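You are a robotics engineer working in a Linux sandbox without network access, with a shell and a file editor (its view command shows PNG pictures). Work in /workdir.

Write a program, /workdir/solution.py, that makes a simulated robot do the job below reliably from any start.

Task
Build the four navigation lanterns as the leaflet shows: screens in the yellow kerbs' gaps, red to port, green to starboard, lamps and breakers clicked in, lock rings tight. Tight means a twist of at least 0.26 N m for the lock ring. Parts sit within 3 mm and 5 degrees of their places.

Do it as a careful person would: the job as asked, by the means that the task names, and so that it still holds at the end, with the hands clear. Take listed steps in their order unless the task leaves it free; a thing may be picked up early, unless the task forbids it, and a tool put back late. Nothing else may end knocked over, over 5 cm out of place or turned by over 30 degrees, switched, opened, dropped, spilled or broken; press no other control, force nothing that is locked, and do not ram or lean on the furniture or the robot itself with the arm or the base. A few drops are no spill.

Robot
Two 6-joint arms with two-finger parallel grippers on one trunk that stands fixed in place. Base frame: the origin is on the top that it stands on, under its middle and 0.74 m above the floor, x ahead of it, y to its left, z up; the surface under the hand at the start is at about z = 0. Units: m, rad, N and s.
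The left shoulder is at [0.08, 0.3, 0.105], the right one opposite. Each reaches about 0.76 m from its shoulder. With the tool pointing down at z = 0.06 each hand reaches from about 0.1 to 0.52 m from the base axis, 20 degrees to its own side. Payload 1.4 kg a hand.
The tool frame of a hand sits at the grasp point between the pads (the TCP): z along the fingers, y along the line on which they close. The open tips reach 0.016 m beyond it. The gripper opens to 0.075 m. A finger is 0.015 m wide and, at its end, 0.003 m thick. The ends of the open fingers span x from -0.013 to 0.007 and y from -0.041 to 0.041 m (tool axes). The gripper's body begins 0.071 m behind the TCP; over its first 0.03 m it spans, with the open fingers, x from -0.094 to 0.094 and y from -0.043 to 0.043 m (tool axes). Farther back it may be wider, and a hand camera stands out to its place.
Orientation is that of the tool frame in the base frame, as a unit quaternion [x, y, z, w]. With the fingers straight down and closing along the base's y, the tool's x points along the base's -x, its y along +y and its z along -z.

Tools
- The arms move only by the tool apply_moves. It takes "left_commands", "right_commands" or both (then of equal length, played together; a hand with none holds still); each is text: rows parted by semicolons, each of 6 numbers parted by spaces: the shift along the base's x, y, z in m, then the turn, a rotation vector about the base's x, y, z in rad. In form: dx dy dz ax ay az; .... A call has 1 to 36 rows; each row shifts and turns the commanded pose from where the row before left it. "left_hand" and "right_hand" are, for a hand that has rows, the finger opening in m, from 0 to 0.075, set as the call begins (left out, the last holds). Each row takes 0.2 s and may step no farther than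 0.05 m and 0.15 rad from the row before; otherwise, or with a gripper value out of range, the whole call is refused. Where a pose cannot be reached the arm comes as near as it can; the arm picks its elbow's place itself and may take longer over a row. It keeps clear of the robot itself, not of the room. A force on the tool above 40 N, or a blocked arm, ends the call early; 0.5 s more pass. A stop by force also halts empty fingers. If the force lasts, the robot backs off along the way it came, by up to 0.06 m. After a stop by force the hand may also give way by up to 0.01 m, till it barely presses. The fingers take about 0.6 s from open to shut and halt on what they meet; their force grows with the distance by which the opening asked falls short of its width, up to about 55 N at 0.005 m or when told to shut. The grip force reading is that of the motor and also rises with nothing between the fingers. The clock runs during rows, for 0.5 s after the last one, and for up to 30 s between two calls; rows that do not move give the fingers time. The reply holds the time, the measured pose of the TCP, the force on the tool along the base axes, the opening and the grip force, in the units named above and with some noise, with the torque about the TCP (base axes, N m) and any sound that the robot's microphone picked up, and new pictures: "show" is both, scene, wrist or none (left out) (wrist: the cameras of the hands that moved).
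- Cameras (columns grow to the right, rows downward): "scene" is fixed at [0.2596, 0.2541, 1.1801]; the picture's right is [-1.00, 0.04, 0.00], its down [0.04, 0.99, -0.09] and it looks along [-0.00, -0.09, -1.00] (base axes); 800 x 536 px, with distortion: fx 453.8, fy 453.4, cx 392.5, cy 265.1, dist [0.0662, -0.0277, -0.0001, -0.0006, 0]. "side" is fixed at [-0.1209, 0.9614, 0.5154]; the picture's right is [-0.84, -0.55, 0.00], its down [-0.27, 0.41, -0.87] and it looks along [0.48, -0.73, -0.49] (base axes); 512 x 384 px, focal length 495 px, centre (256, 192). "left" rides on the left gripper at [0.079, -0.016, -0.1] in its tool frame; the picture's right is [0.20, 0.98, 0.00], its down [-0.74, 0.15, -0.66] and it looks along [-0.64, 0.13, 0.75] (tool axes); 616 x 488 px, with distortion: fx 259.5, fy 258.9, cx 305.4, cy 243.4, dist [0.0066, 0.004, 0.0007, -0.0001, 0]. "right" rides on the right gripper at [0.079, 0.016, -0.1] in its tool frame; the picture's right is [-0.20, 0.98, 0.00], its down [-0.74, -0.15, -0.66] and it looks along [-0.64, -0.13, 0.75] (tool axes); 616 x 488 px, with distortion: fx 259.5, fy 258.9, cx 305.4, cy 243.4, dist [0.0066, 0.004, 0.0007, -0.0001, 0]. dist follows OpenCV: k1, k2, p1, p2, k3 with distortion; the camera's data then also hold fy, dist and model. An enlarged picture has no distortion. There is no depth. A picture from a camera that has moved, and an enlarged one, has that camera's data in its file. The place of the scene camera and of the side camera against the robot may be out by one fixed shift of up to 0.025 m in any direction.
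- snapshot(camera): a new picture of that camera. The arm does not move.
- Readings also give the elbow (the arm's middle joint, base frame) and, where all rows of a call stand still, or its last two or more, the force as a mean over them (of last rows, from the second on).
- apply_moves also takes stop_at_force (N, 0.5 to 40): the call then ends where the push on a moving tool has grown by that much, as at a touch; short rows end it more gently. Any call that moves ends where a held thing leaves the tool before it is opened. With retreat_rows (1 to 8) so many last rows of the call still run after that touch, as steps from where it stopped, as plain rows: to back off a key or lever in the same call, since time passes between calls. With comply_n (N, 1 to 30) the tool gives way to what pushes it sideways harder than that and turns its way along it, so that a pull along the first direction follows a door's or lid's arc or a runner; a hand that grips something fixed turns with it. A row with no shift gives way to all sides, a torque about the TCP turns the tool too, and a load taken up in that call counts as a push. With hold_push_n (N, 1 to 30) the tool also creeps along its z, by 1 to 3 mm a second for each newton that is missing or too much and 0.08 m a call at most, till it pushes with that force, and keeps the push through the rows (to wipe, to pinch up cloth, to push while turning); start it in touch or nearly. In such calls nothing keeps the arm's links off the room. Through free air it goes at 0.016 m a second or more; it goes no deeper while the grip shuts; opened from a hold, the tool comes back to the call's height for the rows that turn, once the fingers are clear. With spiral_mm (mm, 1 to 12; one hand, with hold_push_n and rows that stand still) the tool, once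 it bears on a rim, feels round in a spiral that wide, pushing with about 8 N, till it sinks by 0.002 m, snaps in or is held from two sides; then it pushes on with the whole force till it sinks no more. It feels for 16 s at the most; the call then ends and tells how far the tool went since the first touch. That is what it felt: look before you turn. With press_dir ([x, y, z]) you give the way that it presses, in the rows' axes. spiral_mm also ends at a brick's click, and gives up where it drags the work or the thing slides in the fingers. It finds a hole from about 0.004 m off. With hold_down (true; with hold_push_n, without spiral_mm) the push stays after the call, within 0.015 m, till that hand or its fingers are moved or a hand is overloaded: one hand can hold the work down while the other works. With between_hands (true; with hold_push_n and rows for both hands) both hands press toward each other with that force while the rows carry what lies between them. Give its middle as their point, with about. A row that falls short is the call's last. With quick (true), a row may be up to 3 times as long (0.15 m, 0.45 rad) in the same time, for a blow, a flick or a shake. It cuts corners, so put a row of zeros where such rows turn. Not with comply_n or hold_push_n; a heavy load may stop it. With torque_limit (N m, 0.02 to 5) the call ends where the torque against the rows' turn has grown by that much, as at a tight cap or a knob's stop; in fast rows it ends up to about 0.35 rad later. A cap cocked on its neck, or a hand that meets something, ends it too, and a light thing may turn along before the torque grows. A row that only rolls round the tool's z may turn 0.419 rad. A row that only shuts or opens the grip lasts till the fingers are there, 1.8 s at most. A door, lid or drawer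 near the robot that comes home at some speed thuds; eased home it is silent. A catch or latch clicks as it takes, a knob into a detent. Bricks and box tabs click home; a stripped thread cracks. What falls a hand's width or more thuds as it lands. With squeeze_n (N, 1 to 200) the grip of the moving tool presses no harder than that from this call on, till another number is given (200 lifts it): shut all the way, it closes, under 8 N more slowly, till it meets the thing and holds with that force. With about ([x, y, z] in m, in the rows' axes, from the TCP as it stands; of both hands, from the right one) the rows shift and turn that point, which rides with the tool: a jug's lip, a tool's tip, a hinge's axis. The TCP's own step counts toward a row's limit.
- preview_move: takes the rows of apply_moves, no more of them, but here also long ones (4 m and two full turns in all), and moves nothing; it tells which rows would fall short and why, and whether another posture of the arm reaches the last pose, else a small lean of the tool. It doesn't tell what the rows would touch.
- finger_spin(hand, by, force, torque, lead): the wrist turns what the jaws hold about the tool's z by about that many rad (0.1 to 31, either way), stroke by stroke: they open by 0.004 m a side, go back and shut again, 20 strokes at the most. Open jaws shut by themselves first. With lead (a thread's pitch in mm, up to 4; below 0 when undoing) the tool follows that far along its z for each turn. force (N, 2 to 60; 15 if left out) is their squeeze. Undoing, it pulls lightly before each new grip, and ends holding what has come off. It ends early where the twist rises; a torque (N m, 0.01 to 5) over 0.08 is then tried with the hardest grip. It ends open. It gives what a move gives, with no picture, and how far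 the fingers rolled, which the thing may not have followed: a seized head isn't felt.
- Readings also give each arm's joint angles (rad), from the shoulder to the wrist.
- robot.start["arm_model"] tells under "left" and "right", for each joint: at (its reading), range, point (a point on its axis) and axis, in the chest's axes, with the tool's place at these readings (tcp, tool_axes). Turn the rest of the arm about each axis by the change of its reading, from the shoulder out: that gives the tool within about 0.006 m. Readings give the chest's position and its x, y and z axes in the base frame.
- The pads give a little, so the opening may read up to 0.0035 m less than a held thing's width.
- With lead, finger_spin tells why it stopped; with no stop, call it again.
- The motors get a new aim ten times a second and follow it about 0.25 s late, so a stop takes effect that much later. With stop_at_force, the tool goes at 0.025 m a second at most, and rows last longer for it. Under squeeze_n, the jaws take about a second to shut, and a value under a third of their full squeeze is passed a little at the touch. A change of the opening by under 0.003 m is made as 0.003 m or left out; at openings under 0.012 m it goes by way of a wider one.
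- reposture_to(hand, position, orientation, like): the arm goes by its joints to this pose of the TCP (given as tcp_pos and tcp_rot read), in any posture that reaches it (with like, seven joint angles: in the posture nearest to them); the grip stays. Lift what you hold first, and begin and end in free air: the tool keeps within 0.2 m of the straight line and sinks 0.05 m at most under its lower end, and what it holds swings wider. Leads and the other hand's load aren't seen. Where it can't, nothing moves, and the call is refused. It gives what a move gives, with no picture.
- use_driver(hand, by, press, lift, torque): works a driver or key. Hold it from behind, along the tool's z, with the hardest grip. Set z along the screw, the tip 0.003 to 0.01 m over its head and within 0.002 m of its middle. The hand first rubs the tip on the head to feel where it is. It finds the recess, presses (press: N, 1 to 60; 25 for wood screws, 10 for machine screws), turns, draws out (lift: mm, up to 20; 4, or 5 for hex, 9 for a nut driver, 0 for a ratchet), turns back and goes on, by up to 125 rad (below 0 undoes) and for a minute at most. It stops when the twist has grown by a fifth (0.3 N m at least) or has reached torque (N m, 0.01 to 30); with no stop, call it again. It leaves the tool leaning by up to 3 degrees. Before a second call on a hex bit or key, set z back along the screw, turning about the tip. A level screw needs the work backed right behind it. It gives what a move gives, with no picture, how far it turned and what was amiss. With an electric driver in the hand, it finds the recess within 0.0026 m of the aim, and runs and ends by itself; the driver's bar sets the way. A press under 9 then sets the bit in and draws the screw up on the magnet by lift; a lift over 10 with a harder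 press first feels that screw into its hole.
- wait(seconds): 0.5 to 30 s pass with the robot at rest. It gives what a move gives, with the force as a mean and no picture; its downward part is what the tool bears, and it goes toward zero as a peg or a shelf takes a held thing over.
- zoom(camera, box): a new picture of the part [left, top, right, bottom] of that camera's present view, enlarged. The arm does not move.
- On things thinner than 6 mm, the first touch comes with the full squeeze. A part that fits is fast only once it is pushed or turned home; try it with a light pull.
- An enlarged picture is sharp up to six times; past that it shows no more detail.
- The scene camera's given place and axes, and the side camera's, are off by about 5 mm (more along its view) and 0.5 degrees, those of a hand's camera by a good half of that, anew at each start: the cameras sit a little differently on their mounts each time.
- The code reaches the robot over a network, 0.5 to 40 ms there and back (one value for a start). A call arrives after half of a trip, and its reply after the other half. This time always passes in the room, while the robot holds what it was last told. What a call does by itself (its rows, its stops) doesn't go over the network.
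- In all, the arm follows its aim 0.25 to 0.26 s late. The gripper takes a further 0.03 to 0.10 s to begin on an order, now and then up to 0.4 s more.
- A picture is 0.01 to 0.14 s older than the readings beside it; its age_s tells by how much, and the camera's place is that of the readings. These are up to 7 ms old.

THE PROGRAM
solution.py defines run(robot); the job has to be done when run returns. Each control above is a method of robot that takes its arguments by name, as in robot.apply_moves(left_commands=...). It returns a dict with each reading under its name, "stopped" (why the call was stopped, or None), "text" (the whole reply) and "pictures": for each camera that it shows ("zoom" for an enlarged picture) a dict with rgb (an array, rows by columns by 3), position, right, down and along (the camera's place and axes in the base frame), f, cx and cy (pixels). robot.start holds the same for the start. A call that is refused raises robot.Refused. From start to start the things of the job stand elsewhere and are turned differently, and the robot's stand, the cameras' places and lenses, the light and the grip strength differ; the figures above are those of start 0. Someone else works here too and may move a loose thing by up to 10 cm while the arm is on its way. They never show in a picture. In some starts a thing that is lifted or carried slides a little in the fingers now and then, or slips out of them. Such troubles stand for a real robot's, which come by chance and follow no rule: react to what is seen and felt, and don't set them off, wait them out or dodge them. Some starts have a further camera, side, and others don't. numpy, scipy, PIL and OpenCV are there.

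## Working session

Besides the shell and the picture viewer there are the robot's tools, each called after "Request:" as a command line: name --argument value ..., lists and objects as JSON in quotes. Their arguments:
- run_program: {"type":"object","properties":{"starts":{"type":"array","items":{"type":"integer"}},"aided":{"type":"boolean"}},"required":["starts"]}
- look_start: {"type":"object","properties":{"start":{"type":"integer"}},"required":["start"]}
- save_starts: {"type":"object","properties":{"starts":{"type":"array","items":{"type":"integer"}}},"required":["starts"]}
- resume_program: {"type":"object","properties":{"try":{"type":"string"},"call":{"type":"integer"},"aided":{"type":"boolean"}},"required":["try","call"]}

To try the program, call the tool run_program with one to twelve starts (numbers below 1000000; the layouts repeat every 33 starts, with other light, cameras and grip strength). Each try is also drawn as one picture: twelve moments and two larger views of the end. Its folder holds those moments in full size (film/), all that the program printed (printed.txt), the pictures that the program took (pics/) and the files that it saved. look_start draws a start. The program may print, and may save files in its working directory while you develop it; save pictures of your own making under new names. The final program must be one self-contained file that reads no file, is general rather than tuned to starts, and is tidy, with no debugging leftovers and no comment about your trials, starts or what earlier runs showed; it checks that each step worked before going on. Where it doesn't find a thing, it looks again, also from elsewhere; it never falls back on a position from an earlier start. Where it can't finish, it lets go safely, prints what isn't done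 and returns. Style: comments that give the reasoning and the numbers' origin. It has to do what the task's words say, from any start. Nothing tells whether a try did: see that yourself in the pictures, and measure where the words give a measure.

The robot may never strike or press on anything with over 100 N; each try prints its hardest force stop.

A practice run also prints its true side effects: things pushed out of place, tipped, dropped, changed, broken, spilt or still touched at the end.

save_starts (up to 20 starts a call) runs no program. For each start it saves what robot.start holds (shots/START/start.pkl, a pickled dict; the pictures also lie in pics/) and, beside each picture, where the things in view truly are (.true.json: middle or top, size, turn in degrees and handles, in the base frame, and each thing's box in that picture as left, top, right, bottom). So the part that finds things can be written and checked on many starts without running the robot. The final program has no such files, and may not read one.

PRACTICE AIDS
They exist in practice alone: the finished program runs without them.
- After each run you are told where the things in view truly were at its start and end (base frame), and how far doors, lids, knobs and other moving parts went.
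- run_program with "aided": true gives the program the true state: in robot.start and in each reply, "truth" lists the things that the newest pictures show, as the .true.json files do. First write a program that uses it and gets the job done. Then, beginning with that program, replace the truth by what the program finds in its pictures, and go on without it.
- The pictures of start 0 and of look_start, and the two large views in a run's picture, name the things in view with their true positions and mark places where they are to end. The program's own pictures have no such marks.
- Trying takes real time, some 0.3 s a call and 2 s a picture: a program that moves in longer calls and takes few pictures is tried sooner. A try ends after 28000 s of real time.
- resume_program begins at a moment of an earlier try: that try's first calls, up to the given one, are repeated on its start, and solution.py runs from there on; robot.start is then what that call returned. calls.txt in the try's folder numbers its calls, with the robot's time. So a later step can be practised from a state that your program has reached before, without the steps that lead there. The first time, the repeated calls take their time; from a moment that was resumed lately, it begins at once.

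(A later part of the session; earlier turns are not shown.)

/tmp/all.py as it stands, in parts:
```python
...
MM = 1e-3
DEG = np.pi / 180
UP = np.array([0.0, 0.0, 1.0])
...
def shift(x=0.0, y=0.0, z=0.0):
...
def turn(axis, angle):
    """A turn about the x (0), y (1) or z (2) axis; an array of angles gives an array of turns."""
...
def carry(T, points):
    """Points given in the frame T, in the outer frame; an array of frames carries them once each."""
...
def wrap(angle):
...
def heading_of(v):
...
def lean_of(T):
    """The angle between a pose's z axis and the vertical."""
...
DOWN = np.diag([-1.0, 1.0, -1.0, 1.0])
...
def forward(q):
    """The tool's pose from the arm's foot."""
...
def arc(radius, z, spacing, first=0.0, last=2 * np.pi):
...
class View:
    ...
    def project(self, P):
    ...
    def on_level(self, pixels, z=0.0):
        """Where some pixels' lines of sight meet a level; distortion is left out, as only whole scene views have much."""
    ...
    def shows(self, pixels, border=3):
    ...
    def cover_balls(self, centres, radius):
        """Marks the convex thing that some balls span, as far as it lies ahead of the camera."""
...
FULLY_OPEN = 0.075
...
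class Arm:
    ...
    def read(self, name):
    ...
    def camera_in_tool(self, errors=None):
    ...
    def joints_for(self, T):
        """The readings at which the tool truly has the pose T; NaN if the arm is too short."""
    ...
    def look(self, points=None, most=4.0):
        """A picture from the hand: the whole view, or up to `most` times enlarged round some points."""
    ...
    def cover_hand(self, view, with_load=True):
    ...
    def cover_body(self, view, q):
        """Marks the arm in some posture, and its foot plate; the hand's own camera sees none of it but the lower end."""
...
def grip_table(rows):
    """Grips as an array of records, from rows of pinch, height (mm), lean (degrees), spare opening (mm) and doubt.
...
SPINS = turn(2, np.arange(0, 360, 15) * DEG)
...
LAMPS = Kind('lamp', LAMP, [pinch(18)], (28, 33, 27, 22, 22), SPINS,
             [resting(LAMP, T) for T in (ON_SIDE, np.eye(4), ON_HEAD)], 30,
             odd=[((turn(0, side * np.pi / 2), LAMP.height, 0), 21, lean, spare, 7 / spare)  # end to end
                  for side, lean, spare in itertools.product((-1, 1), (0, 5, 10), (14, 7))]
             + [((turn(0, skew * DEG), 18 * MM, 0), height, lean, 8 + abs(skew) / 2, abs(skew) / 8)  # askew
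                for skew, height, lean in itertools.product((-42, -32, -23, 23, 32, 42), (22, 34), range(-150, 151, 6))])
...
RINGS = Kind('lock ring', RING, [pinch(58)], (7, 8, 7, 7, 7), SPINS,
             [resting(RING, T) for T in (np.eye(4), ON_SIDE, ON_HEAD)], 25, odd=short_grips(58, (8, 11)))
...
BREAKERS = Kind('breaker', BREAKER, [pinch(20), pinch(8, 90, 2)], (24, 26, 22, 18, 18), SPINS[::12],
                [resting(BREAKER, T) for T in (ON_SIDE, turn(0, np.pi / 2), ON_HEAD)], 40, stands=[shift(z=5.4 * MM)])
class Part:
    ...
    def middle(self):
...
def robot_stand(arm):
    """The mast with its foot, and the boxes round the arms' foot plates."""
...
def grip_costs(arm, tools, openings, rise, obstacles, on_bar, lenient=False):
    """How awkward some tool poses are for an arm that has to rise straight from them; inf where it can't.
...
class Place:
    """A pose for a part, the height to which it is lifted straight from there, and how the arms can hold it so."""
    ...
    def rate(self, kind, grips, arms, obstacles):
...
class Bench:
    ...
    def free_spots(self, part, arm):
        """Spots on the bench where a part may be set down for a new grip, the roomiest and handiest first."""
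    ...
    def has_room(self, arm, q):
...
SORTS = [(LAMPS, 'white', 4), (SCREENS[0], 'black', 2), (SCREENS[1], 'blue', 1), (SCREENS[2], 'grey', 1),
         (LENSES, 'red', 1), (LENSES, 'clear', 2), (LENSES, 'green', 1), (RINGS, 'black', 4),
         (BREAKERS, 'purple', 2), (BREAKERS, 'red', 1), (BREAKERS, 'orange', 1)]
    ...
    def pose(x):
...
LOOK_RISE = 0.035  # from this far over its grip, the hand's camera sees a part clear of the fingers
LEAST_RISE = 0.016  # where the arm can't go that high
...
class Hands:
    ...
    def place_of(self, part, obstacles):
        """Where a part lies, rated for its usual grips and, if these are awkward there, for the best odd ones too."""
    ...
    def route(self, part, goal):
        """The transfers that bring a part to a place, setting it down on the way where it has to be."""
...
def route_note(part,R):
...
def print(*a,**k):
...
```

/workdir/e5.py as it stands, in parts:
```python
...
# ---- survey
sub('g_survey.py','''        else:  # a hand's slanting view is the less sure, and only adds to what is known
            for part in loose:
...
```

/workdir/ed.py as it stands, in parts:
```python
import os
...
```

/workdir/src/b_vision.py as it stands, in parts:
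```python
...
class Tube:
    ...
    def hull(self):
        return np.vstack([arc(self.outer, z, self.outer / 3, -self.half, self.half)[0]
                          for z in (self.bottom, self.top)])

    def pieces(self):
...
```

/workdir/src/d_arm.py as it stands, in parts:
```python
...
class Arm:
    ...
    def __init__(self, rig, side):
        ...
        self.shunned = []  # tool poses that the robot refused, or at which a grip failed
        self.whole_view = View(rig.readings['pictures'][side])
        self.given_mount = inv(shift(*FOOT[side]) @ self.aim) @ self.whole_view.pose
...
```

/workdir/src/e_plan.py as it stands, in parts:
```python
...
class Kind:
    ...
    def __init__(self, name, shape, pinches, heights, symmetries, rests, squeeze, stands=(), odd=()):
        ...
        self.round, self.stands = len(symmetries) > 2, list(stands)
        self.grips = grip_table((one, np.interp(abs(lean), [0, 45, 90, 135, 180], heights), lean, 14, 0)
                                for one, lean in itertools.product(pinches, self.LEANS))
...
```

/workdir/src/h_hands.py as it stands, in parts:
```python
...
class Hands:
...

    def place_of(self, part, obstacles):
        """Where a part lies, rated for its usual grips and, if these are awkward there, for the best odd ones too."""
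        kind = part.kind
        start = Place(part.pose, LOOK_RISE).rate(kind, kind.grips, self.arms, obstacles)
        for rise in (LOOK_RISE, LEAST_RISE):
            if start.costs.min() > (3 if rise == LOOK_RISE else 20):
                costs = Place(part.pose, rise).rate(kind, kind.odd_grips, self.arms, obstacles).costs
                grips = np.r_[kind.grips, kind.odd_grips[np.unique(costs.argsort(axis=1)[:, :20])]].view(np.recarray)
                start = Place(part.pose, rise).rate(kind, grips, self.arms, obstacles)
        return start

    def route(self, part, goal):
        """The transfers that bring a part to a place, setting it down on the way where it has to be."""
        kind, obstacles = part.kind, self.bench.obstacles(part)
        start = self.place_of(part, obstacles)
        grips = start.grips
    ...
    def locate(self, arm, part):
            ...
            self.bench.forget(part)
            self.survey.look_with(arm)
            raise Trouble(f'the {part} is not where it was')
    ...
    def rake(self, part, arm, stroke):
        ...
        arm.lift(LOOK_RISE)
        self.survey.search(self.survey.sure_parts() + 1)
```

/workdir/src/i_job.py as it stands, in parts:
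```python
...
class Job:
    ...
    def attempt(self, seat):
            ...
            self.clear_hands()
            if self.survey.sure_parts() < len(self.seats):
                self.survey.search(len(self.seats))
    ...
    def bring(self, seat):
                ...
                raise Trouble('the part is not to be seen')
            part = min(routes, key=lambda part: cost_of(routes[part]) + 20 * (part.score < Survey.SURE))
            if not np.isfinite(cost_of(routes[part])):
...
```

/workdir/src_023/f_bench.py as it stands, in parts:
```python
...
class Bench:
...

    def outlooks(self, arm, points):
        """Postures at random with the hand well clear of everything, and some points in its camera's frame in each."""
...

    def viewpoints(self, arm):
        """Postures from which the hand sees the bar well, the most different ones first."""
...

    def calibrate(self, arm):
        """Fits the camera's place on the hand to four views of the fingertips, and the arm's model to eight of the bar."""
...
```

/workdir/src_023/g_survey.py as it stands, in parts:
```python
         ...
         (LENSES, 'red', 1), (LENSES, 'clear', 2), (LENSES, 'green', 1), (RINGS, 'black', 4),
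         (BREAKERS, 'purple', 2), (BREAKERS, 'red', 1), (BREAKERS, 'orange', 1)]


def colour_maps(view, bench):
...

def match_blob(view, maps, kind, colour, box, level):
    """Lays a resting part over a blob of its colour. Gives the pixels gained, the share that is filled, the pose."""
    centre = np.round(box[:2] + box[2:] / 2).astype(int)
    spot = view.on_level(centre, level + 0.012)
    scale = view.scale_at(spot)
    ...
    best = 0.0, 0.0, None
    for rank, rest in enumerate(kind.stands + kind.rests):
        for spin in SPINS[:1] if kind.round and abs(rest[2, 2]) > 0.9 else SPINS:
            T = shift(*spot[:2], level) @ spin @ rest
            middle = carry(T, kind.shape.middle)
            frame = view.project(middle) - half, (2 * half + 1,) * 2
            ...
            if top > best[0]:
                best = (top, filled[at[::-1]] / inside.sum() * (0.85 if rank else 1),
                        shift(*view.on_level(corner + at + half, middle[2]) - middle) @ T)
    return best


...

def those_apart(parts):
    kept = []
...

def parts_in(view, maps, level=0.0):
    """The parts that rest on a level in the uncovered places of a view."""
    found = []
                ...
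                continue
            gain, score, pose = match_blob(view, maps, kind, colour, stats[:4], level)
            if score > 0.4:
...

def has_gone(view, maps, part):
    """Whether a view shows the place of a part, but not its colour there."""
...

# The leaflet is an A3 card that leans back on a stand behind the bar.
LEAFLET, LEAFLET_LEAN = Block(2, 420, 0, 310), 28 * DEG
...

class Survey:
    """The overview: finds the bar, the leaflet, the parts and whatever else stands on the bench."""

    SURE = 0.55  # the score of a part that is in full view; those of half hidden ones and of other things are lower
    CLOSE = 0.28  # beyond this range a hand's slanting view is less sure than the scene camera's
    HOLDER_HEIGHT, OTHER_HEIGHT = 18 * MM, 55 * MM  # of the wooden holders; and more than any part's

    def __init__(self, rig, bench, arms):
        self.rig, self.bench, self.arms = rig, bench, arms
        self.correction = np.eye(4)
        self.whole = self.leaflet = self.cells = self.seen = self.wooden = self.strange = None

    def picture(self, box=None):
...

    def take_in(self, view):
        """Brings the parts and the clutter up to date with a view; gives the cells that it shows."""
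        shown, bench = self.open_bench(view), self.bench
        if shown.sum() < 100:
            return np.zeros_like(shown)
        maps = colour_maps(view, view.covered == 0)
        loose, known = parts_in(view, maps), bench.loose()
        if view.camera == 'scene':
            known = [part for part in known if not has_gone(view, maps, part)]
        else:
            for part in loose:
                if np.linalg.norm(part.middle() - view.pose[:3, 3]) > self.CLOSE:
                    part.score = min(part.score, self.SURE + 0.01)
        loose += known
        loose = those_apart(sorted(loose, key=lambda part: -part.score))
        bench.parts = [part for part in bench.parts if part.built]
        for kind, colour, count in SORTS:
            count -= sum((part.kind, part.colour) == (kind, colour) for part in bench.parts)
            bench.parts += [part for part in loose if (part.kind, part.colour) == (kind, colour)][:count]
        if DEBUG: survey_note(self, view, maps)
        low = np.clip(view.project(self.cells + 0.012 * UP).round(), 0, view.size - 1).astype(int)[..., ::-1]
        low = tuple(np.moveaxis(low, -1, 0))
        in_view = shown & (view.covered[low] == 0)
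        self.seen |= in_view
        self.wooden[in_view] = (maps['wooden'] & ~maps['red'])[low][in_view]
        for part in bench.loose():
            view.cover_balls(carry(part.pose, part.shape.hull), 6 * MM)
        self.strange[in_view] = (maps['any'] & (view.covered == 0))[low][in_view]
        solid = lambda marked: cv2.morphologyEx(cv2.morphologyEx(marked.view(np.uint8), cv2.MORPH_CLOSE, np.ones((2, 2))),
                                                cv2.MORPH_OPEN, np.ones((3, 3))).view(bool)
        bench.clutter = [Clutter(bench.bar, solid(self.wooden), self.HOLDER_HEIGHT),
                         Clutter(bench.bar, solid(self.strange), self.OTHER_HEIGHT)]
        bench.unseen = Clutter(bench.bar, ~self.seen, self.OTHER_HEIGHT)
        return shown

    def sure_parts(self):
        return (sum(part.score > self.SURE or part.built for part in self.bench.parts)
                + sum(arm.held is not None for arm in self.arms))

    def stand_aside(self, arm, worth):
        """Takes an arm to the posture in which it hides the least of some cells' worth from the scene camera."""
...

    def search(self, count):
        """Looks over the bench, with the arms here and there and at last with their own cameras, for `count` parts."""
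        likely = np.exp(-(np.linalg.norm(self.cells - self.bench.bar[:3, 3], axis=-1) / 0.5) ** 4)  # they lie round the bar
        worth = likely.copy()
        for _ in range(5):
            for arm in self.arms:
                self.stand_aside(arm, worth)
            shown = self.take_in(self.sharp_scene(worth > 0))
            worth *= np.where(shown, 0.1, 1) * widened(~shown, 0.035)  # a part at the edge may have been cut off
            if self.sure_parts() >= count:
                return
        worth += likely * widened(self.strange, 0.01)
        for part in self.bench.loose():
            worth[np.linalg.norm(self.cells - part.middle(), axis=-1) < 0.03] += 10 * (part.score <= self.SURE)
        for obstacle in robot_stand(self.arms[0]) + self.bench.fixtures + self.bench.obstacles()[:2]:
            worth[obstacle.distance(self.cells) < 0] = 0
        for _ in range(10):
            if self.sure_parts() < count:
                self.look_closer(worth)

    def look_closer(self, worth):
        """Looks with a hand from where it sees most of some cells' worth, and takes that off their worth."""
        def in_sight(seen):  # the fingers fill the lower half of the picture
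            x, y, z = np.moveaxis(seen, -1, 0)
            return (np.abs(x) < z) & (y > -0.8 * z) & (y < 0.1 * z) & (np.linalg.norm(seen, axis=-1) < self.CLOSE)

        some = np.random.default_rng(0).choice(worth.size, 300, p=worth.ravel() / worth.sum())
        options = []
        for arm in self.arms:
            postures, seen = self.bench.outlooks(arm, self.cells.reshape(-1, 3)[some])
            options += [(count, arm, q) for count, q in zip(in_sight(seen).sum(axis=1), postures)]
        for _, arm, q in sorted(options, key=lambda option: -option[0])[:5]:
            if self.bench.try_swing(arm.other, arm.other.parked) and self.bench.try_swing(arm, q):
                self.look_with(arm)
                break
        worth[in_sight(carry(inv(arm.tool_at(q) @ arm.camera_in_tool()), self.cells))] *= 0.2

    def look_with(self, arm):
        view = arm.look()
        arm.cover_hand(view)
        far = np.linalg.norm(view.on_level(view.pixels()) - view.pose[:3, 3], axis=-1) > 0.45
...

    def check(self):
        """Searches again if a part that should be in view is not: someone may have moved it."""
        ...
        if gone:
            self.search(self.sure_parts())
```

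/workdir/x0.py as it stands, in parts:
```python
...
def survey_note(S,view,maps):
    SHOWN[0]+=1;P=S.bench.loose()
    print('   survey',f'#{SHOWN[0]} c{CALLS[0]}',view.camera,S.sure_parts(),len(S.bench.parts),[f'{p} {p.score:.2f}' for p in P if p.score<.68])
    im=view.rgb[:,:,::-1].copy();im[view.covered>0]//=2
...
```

```bash
cd /workdir && cat >> src/b_vision.py <<'EOF'


def search_resting(view, shape, poses, hidden):
    """Finds a part that rests within 30 mm of one of many poses."""
    tries = sorted(((*best_shift(view, shape, T, 30 * MM, hidden), T) for T in poses), key=lambda one: -one[0])
    return max((fit_resting(view, shape, slid(view, T, pixels, carry(T, shape.middle)), (0,), hidden)
                for _, pixels, T in tries[:8]), key=lambda fit: fit.support)
EOF
cat > e3.py <<'EOF'
from ed import *
sub('e_plan',"""        self.grips = grip_table((one, np.interp""","""        self.lays = [(rank, spin @ rest) for rank, rest in enumerate(self.stands + rests)  # the usual rest has rank 0
                     for spin in (SPINS[:1] if self.round and abs(rest[2, 2]) > 0.9 else SPINS)]
        self.grips = grip_table((one, np.interp""")
EOF
PYTHONPATH=. python e3.py; cat > t65.py <<'EOF'
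from t59 import *
rng=np.random.default_rng(1);KS={k.shape:k for k,_,_ in SORTS};F=sorted(glob.glob('runs/02[13]_*/fit*_locate.jpg'));rng.shuffle(F);cnt={}
def shrunk(v,k):
    w=View(dict(rgb=cv2.resize(v.rgb,None,fx=k,fy=k,interpolation=cv2.INTER_AREA),position=v.pose[:3,3],right=v.pose[:3,0],down=v.pose[:3,1],along=v.pose[:3,2],f=v.focal[0]*k,fy=v.focal[1]*k,cx=(v.centre[0]+.5)*k,cy=(v.centre[1]+.5)*k,dist=v.dist))
    w.covered=cv2.resize(v.covered,tuple(w.size),interpolation=cv2.INTER_NEAREST);return w
for f in F:
    v,sh,d=load_fit(f.replace('_locate.jpg','.pkl'));n=d['shape'];cnt[n]=cnt.get(n,0)+1
    if cnt[n]>int(sys.argv[1]): continue
    m=carry(d['fit'],sh.middle);v=shrunk(v,min(1,3200/v.scale_at(m)));spot=m[:2]+rng.uniform(-.015,.015,2);out=[]
    for k in KS.values():
        if len(sys.argv)>2 and k.shape is not sh: continue
        t0=time.time();x=search_resting(v,k.shape,[shift(*spot)@T for _,T in k.lays],None)
        if k.shape is sh:
            e=np.linalg.norm(carry(x.pose,sh.middle)-m)/MM;ang=np.arccos(np.clip(x.pose[:3,2]@d['fit'][:3,2],-1,1))/DEG
            own=f'{n[:6]:6} own {x.support:.2f} n{x.count} err {e:.1f} axis {ang:.0f} spin {0 if k.round else wrap(heading_of(x.pose[:3,0])-heading_of(d["fit"][:3,0]))/DEG:.0f} t{time.time()-t0:.1f}'
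        else: out.append(f'{k.name[:4]} {x.support:.2f}')
    print(f[5:-11],own,out,flush=True)
EOF
time python t65.py 3
```

```text
021_start80/fit073 WIDE_S own 0.89 n172 err 0.0 axis 0 spin 0 t3.4 ['lamp 0.34', 'narr 0.73', 'medi 0.88', 'lens 0.21', 'lock 0.66', 'brea 0.56']
021_start78/fit050 LAMP   own 0.83 n146 err 0.3 axis 0 spin 0 t1.1 ['wide 0.33', 'narr 0.47', 'medi 0.37', 'lens 0.20', 'lock 0.50', 'brea 0.56']
023_start53/fit074 LAMP   own 0.69 n142 err 0.8 axis 1 spin 0 t2.2 ['wide 0.33', 'narr 0.50', 'medi 0.35', 'lens 0.23', 'lock 0.42', 'brea 0.53']
021_start102/fit094 WIDE_S own 0.87 n227 err 0.0 axis 0 spin 0 t3.4 ['lamp 0.42', 'narr 0.44', 'medi 0.76', 'lens 0.29', 'lock 0.33', 'brea 0.44']
023_start52/fit187 RING   own 0.80 n296 err 0.0 axis 0 spin 0 t2.1 ['lamp 0.34', 'wide 0.34', 'narr 0.35', 'medi 0.33', 'lens 0.41', 'brea 0.40']
023_start55/fit058 LAMP   own 0.76 n139 err 0.9 axis 0 spin 0 t1.0 ['wide 0.33', 'narr 0.45', 'medi 0.36', 'lens 0.32', 'lock 0.38', 'brea 0.48']
023_start61/fit076 NARROW own 0.99 n137 err 0.2 axis 0 spin 0 t1.9 ['lamp 0.35', 'wide 0.55', 'medi 0.67', 'lens 0.17', 'lock 0.40', 'brea 0.45']
021_start80/fit171 BREAKE own 0.82 n89 err 1.0 axis 0 spin -0 t2.7 ['lamp 0.43', 'wide 0.57', 'narr 0.68', 'medi 0.62', 'lens 0.43', 'lock 0.42']
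023_start53/fit287 RING   own 0.77 n296 err 0.3 axis 0 spin 0 t1.8 ['lamp 0.34', 'wide 0.35', 'narr 0.34', 'medi 0.36', 'lens 0.40', 'brea 0.38']
023_start41/fit125 RING   own 0.82 n303 err 0.2 axis 0 spin 0 t1.7 ['lamp 0.40', 'wide 0.38', 'narr 0.44', 'medi 0.34', 'lens 0.36', 'brea 0.32']
021_start102/fit074 WIDE_S own 0.81 n252 err 0.1 axis 0 spin 0 t3.0 ['lamp 0.42', 'narr 0.58', 'medi 0.77', 'lens 0.25', 'lock 0.52', 'brea 0.46']
023_start55/fit094 LENS   own 0.89 n320 err 0.0 axis 0 spin 0 t1.7 ['lamp 0.34', 'wide 0.46', 'narr 0.59', 'medi 0.47', 'lock 0.38', 'brea 0.50']
021_start81/fit084 LENS   own 0.93 n296 err 0.0 axis 0 spin 0 t1.5 ['lamp 0.37', 'wide 0.34', 'narr 0.42', 'medi 0.38', 'lock 0.28', 'brea 0.51']
023_start52/fit149 LENS   own 0.89 n322 err 0.0 axis 0 spin 0 t1.7 ['lamp 0.39', 'wide 0.43', 'narr 0.51', 'medi 0.50', 'lock 0.37', 'brea 0.36']
021_start107/fit098 MEDIUM own 0.94 n244 err 0.1 axis 0 spin 0 t2.2 ['lamp 0.30', 'wide 0.81', 'narr 0.62', 'lens 0.26', 'lock 0.66', 'brea 0.42']
023_start48/fit140 BREAKE own 0.76 n91 err 0.8 axis 0 spin -1 t2.5 ['lamp 0.46', 'wide 0.41', 'narr 0.62', 'medi 0.61', 'lens 0.28', 'lock 0.27']
023_start41/fit156 BREAKE own 0.75 n110 err 0.9 axis 0 spin 1 t2.3 ['lamp 0.50', 'wide 0.78', 'narr 0.56', 'medi 0.69', 'lens 0.29', 'lock 0.31']
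023_start42/fit099 MEDIUM own 0.91 n243 err 0.2 axis 0 spin 0 t2.3 ['lamp 0.36', 'wide 0.78', 'narr 0.63', 'lens 0.23', 'lock 0.26', 'brea 0.52']
023_start52/fit083 MEDIUM own 0.93 n247 err 0.1 axis 0 spin 0 t2.4 ['lamp 0.34', 'wide 0.79', 'narr 0.74', 'lens 0.17', 'lock 0.32', 'brea 0.46']
023_start52/fit077 NARROW own 0.98 n137 err 0.0 axis 0 spin -0 t1.7 ['lamp 0.35', 'wide 0.67', 'medi 0.74', 'lens 0.29', 'lock 0.46', 'brea 0.54']
023_start56/fit077 NARROW own 0.99 n115 err 0.1 axis 0 spin 0 t1.7 ['lamp 0.31', 'wide 0.56', 'medi 0.66', 'lens 0.22', 'lock 0.60', 'brea 0.42']
real	5m33.475s
user	5m23.867s
sys	0m21.568s
```

```bash
cd /workdir && cat > e4.py <<'EOF'
from ed import *
s=open('src_021/f_bench.py').read();i=s.index('    def viewpoints');j=s.index('    def calibrate')
between('f_bench','    def outlooks','    def calibrate',s[i:j])
sub('f_bench',"    def calibrate(self, arm):",'''    def outlooks(self, arm, spot):
        """Postures in which the hand's camera looks past the fingers at a spot 0.2 m away, each with its cost."""
        tools = SPINS[::2, None, None] @ turn(1, np.array([0, 15, 30, 45, 60]) * DEG)[:, None] @ DOWN @ SPINS[::2]
        tools = shift(*spot) @ tools.reshape(-1, 4, 4) @ shift(z=-0.09)
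        costs = grip_costs(arm, tools, FULLY_OPEN, 0.0, self.obstacles(), False)
        view, around = arm.whole_view, spot + arc(0.025, 0, 0.01)[0]
        for k in np.argsort(costs)[:min(40, np.isfinite(costs).sum())]:
            q = arm.joints_for(tools[k])
            view.pose, view.covered[:] = tools[k] @ arm.camera_in_tool(), 0
            arm.cover_body(view, q)
            yield costs[k] + 30 * np.mean(~view.shows(view.project(around))), arm, q

    def calibrate(self, arm):''')
sub('d_arm',"View(rig.readings['pictures'][side])","View(rig.readings['pictures'][side], side)")
sub('g_survey',"""    for rank, rest in enumerate(kind.stands + kind.rests):
        for spin in SPINS[:1] if kind.round and abs(rest[2, 2]) > 0.9 else SPINS:
            T = shift(*spot[:2], level) @ spin @ rest
""","""    for rank, lay in kind.lays:
        if True:
            T = shift(*spot[:2]) @ lay
""")
s=open('src/g_survey.py').read();i=s.index("        if True:\n");j=s.index("    return best\n")
body=s[i:j].split('\n',1)[1]
open('src/g_survey.py','w').write(s[:i]+''.join(l[4:] for l in body.splitlines(True))+s[j:])
sub('g_survey',"def match_blob(view, maps, kind, colour, box, level):","def match_blob(view, maps, kind, colour, box):")
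sub('g_survey',"view.on_level(centre, level + 0.012)","view.on_level(centre, 0.012)")
sub('g_survey',"filled[at[::-1]] / inside.sum() * (0.85 if rank else 1),","min(filled[at[::-1]] / inside.sum(), SURE if rank else 1),")
sub('g_survey',"""def parts_in(view, maps, level=0.0):
    \"\"\"The parts that rest on a level in the uncovered places of a view.\"\"\"""","""def parts_in(view, maps):
    \"\"\"The parts that rest on the bench in the uncovered places of a view.\"\"\"""")
sub('g_survey',"match_blob(view, maps, kind, colour, stats[:4], level)","match_blob(view, maps, kind, colour, stats[:4])")
sub('g_survey',"""         (BREAKERS, 'purple', 2), (BREAKERS, 'red', 1), (BREAKERS, 'orange', 1)]
""","""         (BREAKERS, 'purple', 2), (BREAKERS, 'red', 1), (BREAKERS, 'orange', 1)]
SURE = 0.62  # a part in full view scores more; half hidden ones, other things and unusual rests need a closer look
""")
between('g_survey','def has_gone','# The leaflet is an A3','''def shares_of(view, maps, part):
    """How much of a part's place a view shows, and how much of that has the part's colour."""
    inside = silhouette(view, part.shape.solids, part.pose, 0, view.size).view(bool)
    shown = inside & (view.covered == 0)
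    return (shown.sum() / inside.sum(), maps[part.colour][shown].mean()) if shown.sum() > 12 else (0.0, 0.0)


def has_gone(view, maps, part):
    shown, coloured = shares_of(view, maps, part)
    return shown > 0.4 and coloured < 0.3


''')
sub('g_survey',"""    SURE = 0.55  # the score of a part that is in full view; those of half hidden ones and of other things are lower
    CLOSE = 0.28  # beyond this range a hand's slanting view is less sure than the scene camera's
""","")
sub('g_survey',"""        self.correction = np.eye(4)
""","""        self.correction = np.eye(4)
        self.chance = np.random.default_rng(0)  # so that a second look at a spot comes from elsewhere
""")
between('g_survey','    def take_in','    def stand_aside','''    def take_in(self, view):
        """Brings the parts and the clutter up to date with a view from the scene camera; gives the cells shown."""
        shown = self.open_bench(view)
        if shown.sum() < 100:
            return np.zeros_like(shown)
        maps = colour_maps(view, view.covered == 0)
        low = np.clip(view.project(self.cells + self.LOW).round(), 0, view.size - 1).astype(int)[..., ::-1]
        low = tuple(np.moveaxis(low, -1, 0))
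        in_view = shown & (view.covered[low] == 0)
        self.seen |= in_view
        self.wooden[in_view] = (maps['wooden'] & ~maps['red'])[low][in_view]
        self.strange[in_view] = maps['any'][low][in_view]
        self.settle_on(parts_in(view, maps) + [part for part in self.bench.loose() if not has_gone(view, maps, part)])
        if DEBUG: survey_note(self, view, maps)
        return shown

    def settle_on(self, readings):
        """Keeps the surest readings, as many of each sort as there are. What they don't account for is clutter."""
        bench, readings = self.bench, those_apart(sorted(readings, key=lambda part: -part.score))
        bench.parts = [part for part in bench.parts if part.built]
        for kind, colour, count in SORTS:
            count -= len(of_sort(bench.parts, kind, colour))
            bench.parts += of_sort(readings, kind, colour)[:count]
        self.whole.covered[:] = 0
        for part in bench.loose():
            self.whole.cover_balls(carry(part.pose, part.shape.hull), 6 * MM)
        self.strange &= self.whole.shows(self.whole.project(self.cells + self.LOW))
        bench.clutter = [Clutter(bench.bar, solid(self.wooden), self.HOLDER_HEIGHT),
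                         Clutter(bench.bar, solid(self.strange), self.OTHER_HEIGHT)]
        bench.unseen = Clutter(bench.bar, ~self.seen, self.OTHER_HEIGHT)

    def sure_parts(self):
        """The parts that are built, held or seen for sure."""
        return ([part for part in self.bench.parts if part.score > SURE or part.built]
                + [arm.held.part for arm in self.arms if arm.held])

''')
sub('g_survey',"""    HOLDER_HEIGHT, OTHER_HEIGHT = 18 * MM, 55 * MM  # of the wooden holders; and more than any part's
""","""    HOLDER_HEIGHT, OTHER_HEIGHT = 18 * MM, 55 * MM  # of the wooden holders; and more than any part's
    LOW = 12 * MM * UP  # where a thing of unknown height is taken to be
""")
sub('g_survey','''class Survey:
''','''def solid(mask):
    """A mask of the bench's grid without its cracks and specks."""
    mask = cv2.morphologyEx(mask.view(np.uint8), cv2.MORPH_CLOSE, np.ones((2, 2)))
    return cv2.morphologyEx(mask, cv2.MORPH_OPEN, np.ones((3, 3))).view(bool)


class Survey:
''')
sub('g_survey','''def those_apart(parts):''','''def of_sort(parts, kind, colour):
    return [part for part in parts if (part.kind, part.colour) == (kind, colour)]


def those_apart(parts):''')
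between('g_survey','    def search(self, count):','    def check(self):','''    def search(self, count):
        """Looks over the bench, with the arms here and there and then with their own cameras, for `count` parts."""
        likely = np.exp(-(np.linalg.norm(self.cells - self.bench.bar[:3, 3], axis=-1) / 0.5) ** 4)  # round the bar
        worth = likely.copy()
        for _ in range(5):
            for arm in self.arms:
                self.stand_aside(arm, worth)
            shown = self.take_in(self.sharp_scene(worth > 0))
            worth *= np.where(shown, 0.1, 1) * widened(~shown, 0.035)  # a part at the edge may have been cut off
            if len(self.sure_parts()) >= count:
                return
        worth += 10 * likely * widened(self.strange, 0.01)
        known = robot_stand(self.arms[0]) + self.bench.fixtures + self.bench.obstacles()[:2]
        left = np.all([obstacle.distance(self.cells) > 0 for obstacle in known], axis=0)
        hints = [part for part in self.bench.loose() if part.score <= SURE]
        for _ in range(12):
            for part in hints:
                worth[self.cells_near(part.middle(), 0.01)] += 1000 * part.score
            spot = self.cells.reshape(-1, 3)[cv2.GaussianBlur(worth * left, (0, 0), 0.015 / CELL).argmax()] + self.LOW
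            shown, hints = self.look_closer(spot)
            worth[shown] *= 0.3
            left &= ~self.cells_near(spot, 0.035)
            if len(self.sure_parts()) >= count:
                return

    def cells_near(self, point, within):
        return np.linalg.norm((self.cells - point)[..., :2], axis=-1) < within

    def look_closer(self, spot):
        """Takes a hand over a spot, if one gets there, and identifies what lies there."""
        options = [option for arm in self.arms for option in self.bench.outlooks(arm, spot)]
        for _, arm, q in sorted(options, key=lambda option: option[0] + self.chance.uniform(0, 4))[:5]:
            if self.bench.try_swing(arm.other, arm.other.parked) and self.bench.try_swing(arm, q):
                return self.identify(arm, spot)
        return np.zeros_like(self.seen), []

    def identify(self, arm, spot):
        """Tells by edges and colour which of the missing parts, if any, lies at a spot in a hand's view.

        Gives the cells that the view shows, and what else in it looks like a missing part.
        """
        view, close = arm.look(), arm.look(spot + arc(0.055, 0, 0.04)[0])
        arm.cover_hand(view)
        arm.cover_hand(close)
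        far = np.linalg.norm(view.on_level(view.pixels()) - view.pose[:3, 3], axis=-1) > 0.35
        view.covered[far] = 1  # farther off, the slanting view tells less than the scene camera's
        shown, sure = self.open_bench(view), self.sure_parts()
        if shown.sum() < 100:
            return np.zeros_like(shown), []
        maps, found, hints = colour_maps(view, view.covered == 0), [], []
        readings = parts_in(view, maps)
        for kind, colour, count in SORTS:
            if len(of_sort(sure, kind, colour)) < count:
                hints += of_sort(readings, kind, colour)
                fit = search_resting(close, kind.shape, [shift(*spot[:2]) @ T for _, T in kind.lays], self.bench.hides)
                part = Part(kind, colour, fit.pose, fit.support)
                if DEBUG: note('identify', close, kind.shape, fit, shift(*spot), more=(str(part), spot / MM, np.array(shares_of(view, maps, part)) * 100))
                if fit.support > SURE and fit.count > 50 and shares_of(view, maps, part)[1] > 0.45:
                    found.append(part)
        is_new = lambda part: not any(overlapping(part, other) for other in self.sure_parts())
        self.settle_on([part for part in self.bench.loose() if part.score > SURE or not has_gone(view, maps, part)]
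                       + list(filter(is_new, found)))
        if DEBUG: survey_note(self, view, maps)
        return shown, list(filter(is_new, hints))

''')
sub('g_survey',"self.search(self.sure_parts())","self.search(len(self.sure_parts()))")
sub('h_hands',"self.survey.look_with(arm)","self.survey.identify(arm, part.middle())")
sub('h_hands',"self.survey.search(self.survey.sure_parts() + 1)","self.survey.search(len(self.survey.sure_parts()) + 1)")
sub('i_job',"self.survey.sure_parts() < len(self.seats)","len(self.survey.sure_parts()) < len(self.seats)")
sub('i_job',"part.score < Survey.SURE","part.score <= SURE")
sub('x0.py',"S.sure_parts(),","len(S.sure_parts()),")
EOF
PYTHONPATH=. python e4.py && sed -n '/^def match_blob/,/^def blobs_in/p' src/g_survey.py && grep -n "SURE\|sure_parts" src/*.py | cut -c1-160
```

```text
def match_blob(view, maps, kind, colour, box):
    """Lays a resting part over a blob of its colour. Gives the pixels gained, the share that is filled, the pose."""
    centre = np.round(box[:2] + box[2:] / 2).astype(int)
    spot = view.on_level(centre, 0.012)
    scale = view.scale_at(spot)
    half = int(scale * (np.linalg.norm(kind.shape.hull - kind.shape.middle, axis=1).max() + 6 * MM))
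    size = (np.maximum(box[2:] + 0.01 * scale - half, 0.016 * scale) + 2 * half).astype(int)
    corner = centre - size // 2
    window = lambda picture: cv2.warpAffine(picture.view(np.uint8), np.c_[np.eye(2), -corner], tuple(size),
                                            flags=cv2.INTER_NEAREST).astype(np.float32)
    shown = window(1 - view.covered)
    found, yellow = window(maps[colour]) * shown, window(maps['yellow']) * shown
    overlap = lambda picture, mask: cv2.matchTemplate(picture, mask.astype(np.float32), cv2.TM_CCORR)
    band = np.ones((2 * int(2 * MM * scale) + 1,) * 2, np.uint8)
    best = 0.0, 0.0, None
    for rank, lay in kind.lays:
        T = shift(*spot[:2]) @ lay
        middle = carry(T, kind.shape.middle)
        frame = view.project(middle) - half, (2 * half + 1,) * 2
        inside = silhouette(view, kind.shape.solids, T, *frame)
        filled, seen = overlap(found, 1.5 * inside - 0.5 * cv2.dilate(inside, band)), overlap(shown, inside)
        if kind is LAMPS:  # the yellow diodes, a fifth of the body's face, tell the body from the cap
            body = silhouette(view, LAMP.solids[1:2], T, *frame)
            filled *= np.clip(overlap(yellow, 2.0 * body - inside) / (0.2 * body.sum()), 0.1, 1)
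        # Of two like readings the usual rest wins, and one that is in sight.
        gain = (filled - 0.7 * (seen - filled) - 0.1 * (inside.sum() - seen)) * (0.9 if rank else 1)
        _, top, _, at = cv2.minMaxLoc(gain)
        if top > best[0]:
            best = (top, min(filled[at[::-1]] / inside.sum(), SURE if rank else 1),
                    shift(*view.on_level(corner + at + half, middle[2]) - middle) @ T)
    return best


def blobs_in(mask):
src/g_survey.py:9:SURE = 0.62  # a part in full view scores more; half hidden ones, other things and unusual rests need a closer look
src/g_survey.py:80:            best = (top, min(filled[at[::-1]] / inside.sum(), SURE if rank else 1),
src/g_survey.py:298:    def sure_parts(self):
src/g_survey.py:300:        return ([part for part in self.bench.parts if part.score > SURE or part.built]
src/g_survey.py:327:            if len(self.sure_parts()) >= count:
src/g_survey.py:332:        hints = [part for part in self.bench.loose() if part.score <= SURE]
src/g_survey.py:340:            if len(self.sure_parts()) >= count:
src/g_survey.py:364:        shown, sure = self.open_bench(view), self.sure_parts()
src/g_survey.py:375:                if fit.support > SURE and fit.count > 50 and shares_of(view, maps, part)[1] > 0.45:
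src/g_survey.py:377:        is_new = lambda part: not any(overlapping(part, other) for other in self.sure_parts())
src/g_survey.py:378:        self.settle_on([part for part in self.bench.loose() if part.score > SURE or not has_gone(view, maps, part)]
src/g_survey.py:391:            self.search(len(self.sure_parts()))
src/h_hands.py:266:        self.survey.search(len(self.survey.sure_parts()) + 1)
src/i_job.py:92:            if len(self.survey.sure_parts()) < len(self.seats):
src/i_job.py:117:            part = min(routes, key=lambda part: cost_of(routes[part]) + 20 * (part.score <= SURE))
```

```bash
cd /workdir && cat > t66.py <<'EOF'
from t51 import *
job=run_job('runs/023_start51');b=job.bench;H=job.hands;rng=np.random.default_rng(0)
b.parts=[p for p in b.parts if p.kind is RINGS or p.kind is BREAKERS]
for a in job.arms: a.parked=next(q for q in map(a.turned_out,(1,.8,.6,.4)) if b.has_room(a,q));a.reading=a.aim=forward(a.parked)
seen=set()
for seat in job.seats:
    k=seat.kind
    if k in seen or (len(sys.argv)>1 and not any(a in k.name for a in sys.argv[1:])): continue
    seen.add(k);spots=b.free_spots(Part(k,'',np.eye(4)),job.arms[0])
    for r,rest in enumerate(k.rests):
        if r==0 and k is not BREAKERS: continue
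        for n in range(3):
            p=Part(k,seat.colour,spots[rng.integers(16)]@turn(2,rng.uniform(0,6.3))@rest);t0=time.time()
            R=H.route(p,Place(b.bar@seat.on_bar,seat.rise,True));print(r,end='');route_note(p,R);print('      t',round(time.time()-t0,1),'start',R[0].start.costs.min(axis=1),flush=True)
EOF
time python t66.py
```

```text
1   white lamp 1.00 [ 100.3 -529.1   21.0] [('R', 0, 0, 18, 0.0, 8.4, 160, -34), ('L', 0, 0, 18, 0.0, 7.6, 325, 185)]
      t 0.9 start [inf 0.2]
1   white lamp 1.00 [205.2 550.9  21.0] [('L', 0, 0, 18, 0.0, 8.0, 325, 185)]
      t 0.1 start [0.2 inf]
1   white lamp 1.00 [160.2 -34.1  21.0] [('L', 0, 0, 18, 0.0, 7.6, 325, 185)]
      t 0.1 start [0.2 0.2]
2   white lamp 1.00 [160.2  40.9  21.0] [('L', 180, 0, 18, 0.0, 999.0, 325, 185)]
      t 4.4 start [0.2 0.2]
2   white lamp 1.00 [ 265.3 -484.1   21.0] [('L', 180, 0, 18, 0.0, 999.0, 325, 185)]
      t 4.5 start [inf 0.2]
2   white lamp 1.00 [ 325.3 -229.1   21.0] [('L', 180, 0, 18, 0.0, 999.0, 325, 185)]
      t 4.5 start [1.4 0.2]
1   black wide screen 1.00 [ 340.3 -244.1   11.6] [('R', 38, 52, 34, 0.0, 20.6, 160, -24), ('L', 0, 0, 34, 0.0, 7.6, 325, 185)]
      t 10.7 start [3.6 0.3]
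1   black wide screen 1.00 [100.2 520.9  11.6] [('L', 38, 52, 34, 0.0, 9.8, 155, 505), ('L', 0, 0, 34, 0.0, 8.0, 325, 185)]
      t 10.3 start [0.3 inf]
1   black wide screen 1.00 [ 55.2 580.9  11.6] [('L', 38, 52, 34, 0.0, 9.4, 57, 576), ('L', 0, 0, 34, 0.0, 8.5, 325, 185)]
      t 10.0 start [0.3 inf]
2   black wide screen 1.00 [100.2 625.9  11.6] [('L', 90, 0, 34, 0.0, 999.0, 325, 185)]
      t 19.5 start [0.6 inf]
2   black wide screen 1.00 [100.2 625.9  11.6] [('L', 90, 0, 34, 0.0, 999.0, 325, 185)]
      t 18.5 start [0.7 inf]
2   black wide screen 1.00 [160.2 -19.1  11.6] [('L', 90, 0, 34, 0.0, 999.0, 325, 185)]
      t 19.2 start [0.8 0.7]
1   blue narrow screen 1.00 [145.2 -79.1   3.9] [('L', 90, 0, 31, 0.0, 999.0, 325, 95)]
      t 9.0 start [0.3 0.4]
1   blue narrow screen 1.00 [ 220.3 -529.1    3.9] [('L', 90, 0, 31, 0.0, 999.0, 325, 95)]
      t 9.3 start [inf 0.3]
1   blue narrow screen 1.00 [145.2  70.9   3.9] [('L', 90, 0, 31, 0.0, 999.0, 325, 95)]
      t 9.6 start [0.3 0.3]
2   blue narrow screen 1.00 [145.2 -79.1   3.9] [('L', 90, 0, 31, 0.0, 999.0, 325, 95)]
      t 0.4 start [inf inf]
2   blue narrow screen 1.00 [ 220.3 -529.1    3.9] [('L', 90, 0, 31, 0.0, 999.0, 325, 95)]
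      t 0.1 start [inf inf]
2   blue narrow screen 1.00 [205.2 550.9   3.9] [('L', 90, 0, 31, 0.0, 999.0, 325, 95)]
      t 0.2 start [inf inf]
1   grey medium screen 1.00 [ 100.3 -529.1   10.2] [('R', 50, 40, 34, 0.0, 11.2, 93, -529), ('R', 14, 14, 34, 0.0, 9.5, 325, 5)]
      t 8.7 start [inf 0.2]
1   grey medium screen 1.00 [190.2 610.9  10.2] [('L', 50, 40, 34, 0.0, 9.3, 195, 607), ('L', 14, 14, 34, 0.0, 9.5, 325, 5)]
      t 8.9 start [0.2 inf]
1   grey medium screen 1.00 [100.2 625.9  10.2] [('L', 38, 52, 34, 0.0, 9.7, 145, 559), ('L', 14, 14, 34, 0.0, 9.2, 325, 5)]
      t 8.7 start [0.3 inf]
2   grey medium screen 1.00 [265.2 550.9  10.2] [('L', 90, 0, 34, 0.0, 999.0, 325, 5)]
      t 19.4 start [1.9 inf]
2   grey medium screen 1.00 [205.2 550.9  10.2] [('L', 90, 0, 34, 0.0, 999.0, 325, 5)]
      t 19.1 start [1.9 inf]
2   grey medium screen 1.00 [265.2 550.9  10.2] [('L', 90, 0, 34, 0.0, 999.0, 325, 5)]
      t 19.9 start [2.0 inf]
1   red lens 1.00 [ 55.2 580.9  22.2] [('L', 49, 45, 42, 0.0, 9.6, 100, 520), ('L', 6, 6, 42, 0.0, 8.0, 325, 185)]
      t 0.7 start [0.3 inf]
1   red lens 1.00 [205.2 550.9  22.2] [('L', 42, 52, 42, 0.0, 14.3, 205, 550), ('L', 6, 6, 42, 0.0, 7.9, 325, 185)]
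      t 0.7 start [0.4 inf]
1   red lens 1.00 [ 265.3 -484.1   22.2] [('R', 49, 45, 42, 0.0, 11.2, 145, -79), ('L', 6, 6, 42, 0.0, 7.7, 325, 185)]
      t 0.7 start [inf 0.3]
2   red lens 1.00 [145.2 565.9  25.0] [('L', 45, 41, 42, 0.0, 9.1, 80, 580), ('L', 42, 52, 42, 0.0, 9.9, 100, 520), ('L', 6, 6, 42, 0.0, 8.0, 325, 185)]
      t 2.1 start [0.2 inf]
2   red lens 1.00 [100.2 625.9  25.0] [('L', 45, 41, 42, 0.0, 9.1, 80, 580), ('L', 42, 52, 42, 0.0, 9.9, 100, 520), ('L', 6, 6, 42, 0.0, 8.0, 325, 185)]
      t 2.0 start [0.2 inf]
2   red lens 1.00 [ 160.3 -529.1   25.0] [('R', 45, 41, 42, 0.0, 10.7, 160, 0), ('L', 49, 45, 42, 0.0, 10.5, 145, 85), ('L', 6, 6, 42, 0.0, 7.2, 325, 185)]
      t 2.1 start [inf 0.2]
1   black lock ring 1.00 [ 55.2 580.9  28.4] [('L', 0, 0, 58, 0.0, 6.9, 49, 584), ('L', 58, 33, 58, 0.0, 18.1, 325, 185)]
      t 2.1 start [0.2 inf]
1   black lock ring 1.00 [160.2 625.9  28.4] [('L', 58, 33, 58, 0.0, 17.8, 325, 185)]
      t 0.8 start [0.3 inf]
1   black lock ring 1.00 [145.2  85.9  28.4] [('R', 50, 40, 58, 0.0, 21.7, 325, 185)]
      t 0.8 start [0.2 0.4]
2   black lock ring 1.00 [145.2 -79.1   7.1] [('L', 180, 0, 58, 0.0, 999.0, 325, 185)]
      t 3.9 start [0.5 0.5]
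2   black lock ring 1.00 [ 55.2 580.9   7.1] [('L', 180, 0, 58, 0.0, 999.0, 325, 185)]
      t 3.9 start [0.5 inf]
2   black lock ring 1.00 [ 340.3 -289.1    7.1] [('L', 180, 0, 58, 0.0, 999.0, 325, 185)]
      t 4.0 start [inf 0.5]
0   purple breaker 1.00 [205.2 550.9   4.0] [('L', 90, 0, 20, 0.0, 999.0, 269, 185)]
      t 6.0 start [1.8 inf]
0   purple breaker 1.00 [ 220.3 -529.1    4.0] [('R', 45, 45, 20, 1.5, 49.4, 269, 185)]
      t 6.1 start [inf 1.9]
0   purple breaker 1.00 [ 385.3 -259.1    4.0] [('L', 90, 0, 20, 0.0, 999.0, 269, 185)]
      t 6.2 start [inf 2.0]
1   purple breaker 1.00 [265.2 550.9  10.0] [('L', 45, 45, 8, 2.0, 42.2, 269, 185)]
      t 5.4 start [2.4 inf]
1   purple breaker 1.00 [ 325.3 -229.1   10.0] [('R', 0, 0, 8, 2.0, 11.5, 160, -50), ('L', 45, 45, 8, 2.0, 40.2, 269, 185)]
      t 5.5 start [4.5 2.3]
1   purple breaker 1.00 [145.2 565.9  10.0] [('L', 0, 0, 8, 2.0, 10.6, 145, 582), ('L', 45, 45, 8, 2.0, 40.9, 269, 185)]
      t 5.5 start [2.3 inf]
2   purple breaker 1.00 [ 325.3 -229.1   16.9] [('L', 180, 0, 20, 0.0, 999.0, 269, 185)]
      t 5.5 start [inf 0.4]
2   purple breaker 1.00 [ 325.3 -229.1   16.9] [('L', 180, 0, 20, 0.0, 999.0, 269, 185)]
      t 5.5 start [3.4 0.3]
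2   purple breaker 1.00 [ 385.3 -259.1   16.9] [('L', 180, 0, 20, 0.0, 999.0, 269, 185)]
      t 5.2 start [inf 0.2]
real	4m51.502s
user	4m50.574s
sys	0m0.944s
```

```bash
cd /workdir && cat > e5.py <<'EOF'
from ed import *
between('h_hands','    def place_of','    def route(','''    def place_of(self, part, obstacles):
        """Where a part lies, rated for its usual grips and, if these are awkward there, for the best odd ones too."""
        kind = part.kind
        toppled = kind is not LAMPS and lean_of(part.pose) > 30 * DEG
        start = Place(part.pose, LOOK_RISE).rate(kind, kind.grips, self.arms, obstacles)
        for rise, good_enough in ((LOOK_RISE, 0 if toppled else 3), (LEAST_RISE, 20)):
            if start.costs.min() > good_enough:
                odd = Place(part.pose, rise).rate(kind, kind.odd_grips, self.arms, obstacles)
                righting = toppled & (odd.costs < 20) & (np.abs(lean_of(odd.tools) - 135 * DEG) < 8 * DEG)
                chosen = np.union1d(odd.costs.argsort(axis=1)[:, :20], righting.nonzero()[1])
                grips = np.r_[kind.grips, kind.odd_grips[chosen]].view(np.recarray)
                start = Place(part.pose, rise).rate(kind, grips, self.arms, obstacles)
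        return start

''')
sub('b_vision',"""        return np.vstack([arc(self.outer, z, self.outer / 3, -self.half, self.half)[0]
                          for z in (self.bottom, self.top)])
""","""        rim = arc(self.outer, 0, self.outer / 3, -self.half, self.half)[0]
        if self.half < np.pi:
            ends = itertools.product((self.inner, self.outer), (-self.half, self.half))
            rim = np.vstack([rim, *((r * np.cos(a), r * np.sin(a), 0) for r, a in ends)])
        return np.vstack([rim + z * UP for z in (self.bottom, self.top)])
""")
EOF
PYTHONPATH=. python e5.py; sed -i 's/for n in range(3)/for n in range(2)/' t66.py; (python t66.py screen > tmp/a.txt &  python t66.py ring breaker > tmp/b.txt; wait); cat tmp/a.txt tmp/b.txt
```

```text
1   black wide screen 1.00 [100.2 625.9  13.0] [('L', 50, 40, 34, 0.0, 9.7, 157, 507), ('L', 0, 0, 34, 0.0, 8.0, 325, 185)]
      t 14.5 start [0.2 inf]
1   black wide screen 1.00 [ 160.3 -529.1   13.0] [('R', 38, 52, 34, 0.0, 11.3, 160, -22), ('L', 0, 0, 34, 0.0, 7.6, 325, 185)]
      t 14.7 start [inf 0.4]
2   black wide screen 1.00 [145.2 -79.1  13.0] [('L', 45, 45, 34, 0.8, 13.2, 163, 505), ('L', 0, 0, 34, 0.0, 8.1, 325, 185)]
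      t 12.8 start [0.4 0.3]
2   black wide screen 1.00 [145.2  70.9  13.0] [('L', 45, 45, 34, 0.8, 12.7, 163, 505), ('L', 0, 0, 34, 0.0, 8.1, 325, 185)]
      t 12.9 start [0.3 0.4]
1   blue narrow screen 1.00 [ 340.3 -244.1    6.0] [('R', 45, 45, 31, 0.8, 16.2, 150, -88), ('L', 6, 6, 31, 0.0, 7.5, 325, 95)]
      t 4.4 start [inf 0.4]
1   blue narrow screen 1.00 [205.2 550.9   6.0] [('L', 45, 45, 31, 0.8, 10.8, 195, 556), ('L', 6, 6, 31, 0.0, 8.6, 325, 95)]
      t 4.2 start [0.3 inf]
2   blue narrow screen 1.00 [ 340.3 -244.1    6.0] [('L', 90, 0, 31, 0.0, 999.0, 325, 95)]
      t 11.9 start [inf 2.7]
2   blue narrow screen 1.00 [100.2 520.9   6.0] [('L', 90, 0, 31, 0.0, 999.0, 325, 95)]
      t 11.8 start [2.7 inf]
1   grey medium screen 1.00 [ 55.2 580.9  11.6] [('L', 38, 52, 34, 0.0, 9.4, 57, 576), ('L', 14, 14, 34, 0.0, 9.4, 325, 5)]
      t 13.0 start [0.3 inf]
1   grey medium screen 1.00 [100.2 625.9  11.6] [('L', 50, 40, 34, 0.0, 9.3, 104, 623), ('L', 14, 14, 34, 0.0, 9.6, 325, 5)]
      t 12.8 start [0.2 inf]
2   grey medium screen 1.00 [100.2 625.9  11.6] [('L', 90, 0, 34, 0.0, 999.0, 325, 5)]
      t 22.8 start [0.8 inf]
2   grey medium screen 1.00 [160.2 -19.1  11.6] [('L', 90, 0, 34, 0.0, 999.0, 325, 5)]
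      t 23.2 start [0.9 0.8]
1   black lock ring 1.00 [ 400.3 -304.1   28.4] [('R', 45, 45, 58, 0.0, 12.3, 160, 25), ('L', 0, 0, 58, 0.0, 7.8, 325, 185)]
      t 5.7 start [inf 0.4]
1   black lock ring 1.00 [ 370.3 -229.1   28.4] [('R', 0, 0, 58, 0.0, 7.5, 145, -86), ('L', 58, 33, 58, 0.0, 17.2, 325, 185)]
      t 4.5 start [inf 0.2]
2   black lock ring 1.00 [145.2 -79.1   7.1] [('L', 45, 45, 58, 0.8, 14.1, 62, 580), ('L', 45, 45, 58, 0.0, 11.0, 100, 520), ('L', 0, 0, 58, 0.0, 8.5, 325, 185)]
      t 4.4 start [0.5 0.5]
2   black lock ring 1.00 [145.2  85.9   7.1] [('L', 45, 45, 58, 0.8, 13.5, 62, 580), ('L', 45, 45, 58, 0.0, 11.0, 100, 520), ('L', 0, 0, 58, 0.0, 8.5, 325, 185)]
      t 4.6 start [0.5 0.5]
0   purple breaker 1.00 [ 265.3 -484.1    4.0] [('L', 90, 0, 20, 0.0, 999.0, 269, 185)]
      t 6.9 start [inf 1.9]
0   purple breaker 1.00 [ 325.3 -229.1    4.0] [('R', 45, 45, 20, 1.5, 48.8, 269, 185)]
      t 6.8 start [inf 1.8]
1   purple breaker 1.00 [ 265.3 -484.1   10.0] [('R', 0, 0, 8, 2.0, 11.7, 339, -237), ('L', 45, 45, 8, 2.0, 41.0, 269, 185)]
      t 7.7 start [inf 2.4]
1   purple breaker 1.00 [ 385.3 -259.1   10.0] [('R', 0, 0, 8, 2.0, 10.9, 339, -237), ('L', 45, 45, 8, 2.0, 41.0, 269, 185)]
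      t 7.5 start [inf 2.5]
2   purple breaker 1.00 [145.2 565.9  16.9] [('L', 180, 0, 20, 0.0, 999.0, 269, 185)]
      t 7.1 start [0.3 inf]
2   purple breaker 1.00 [ 100.3 -529.1   16.9] [('L', 180, 0, 20, 0.0, 999.0, 269, 185)]
      t 7.0 start [inf 0.2]
```

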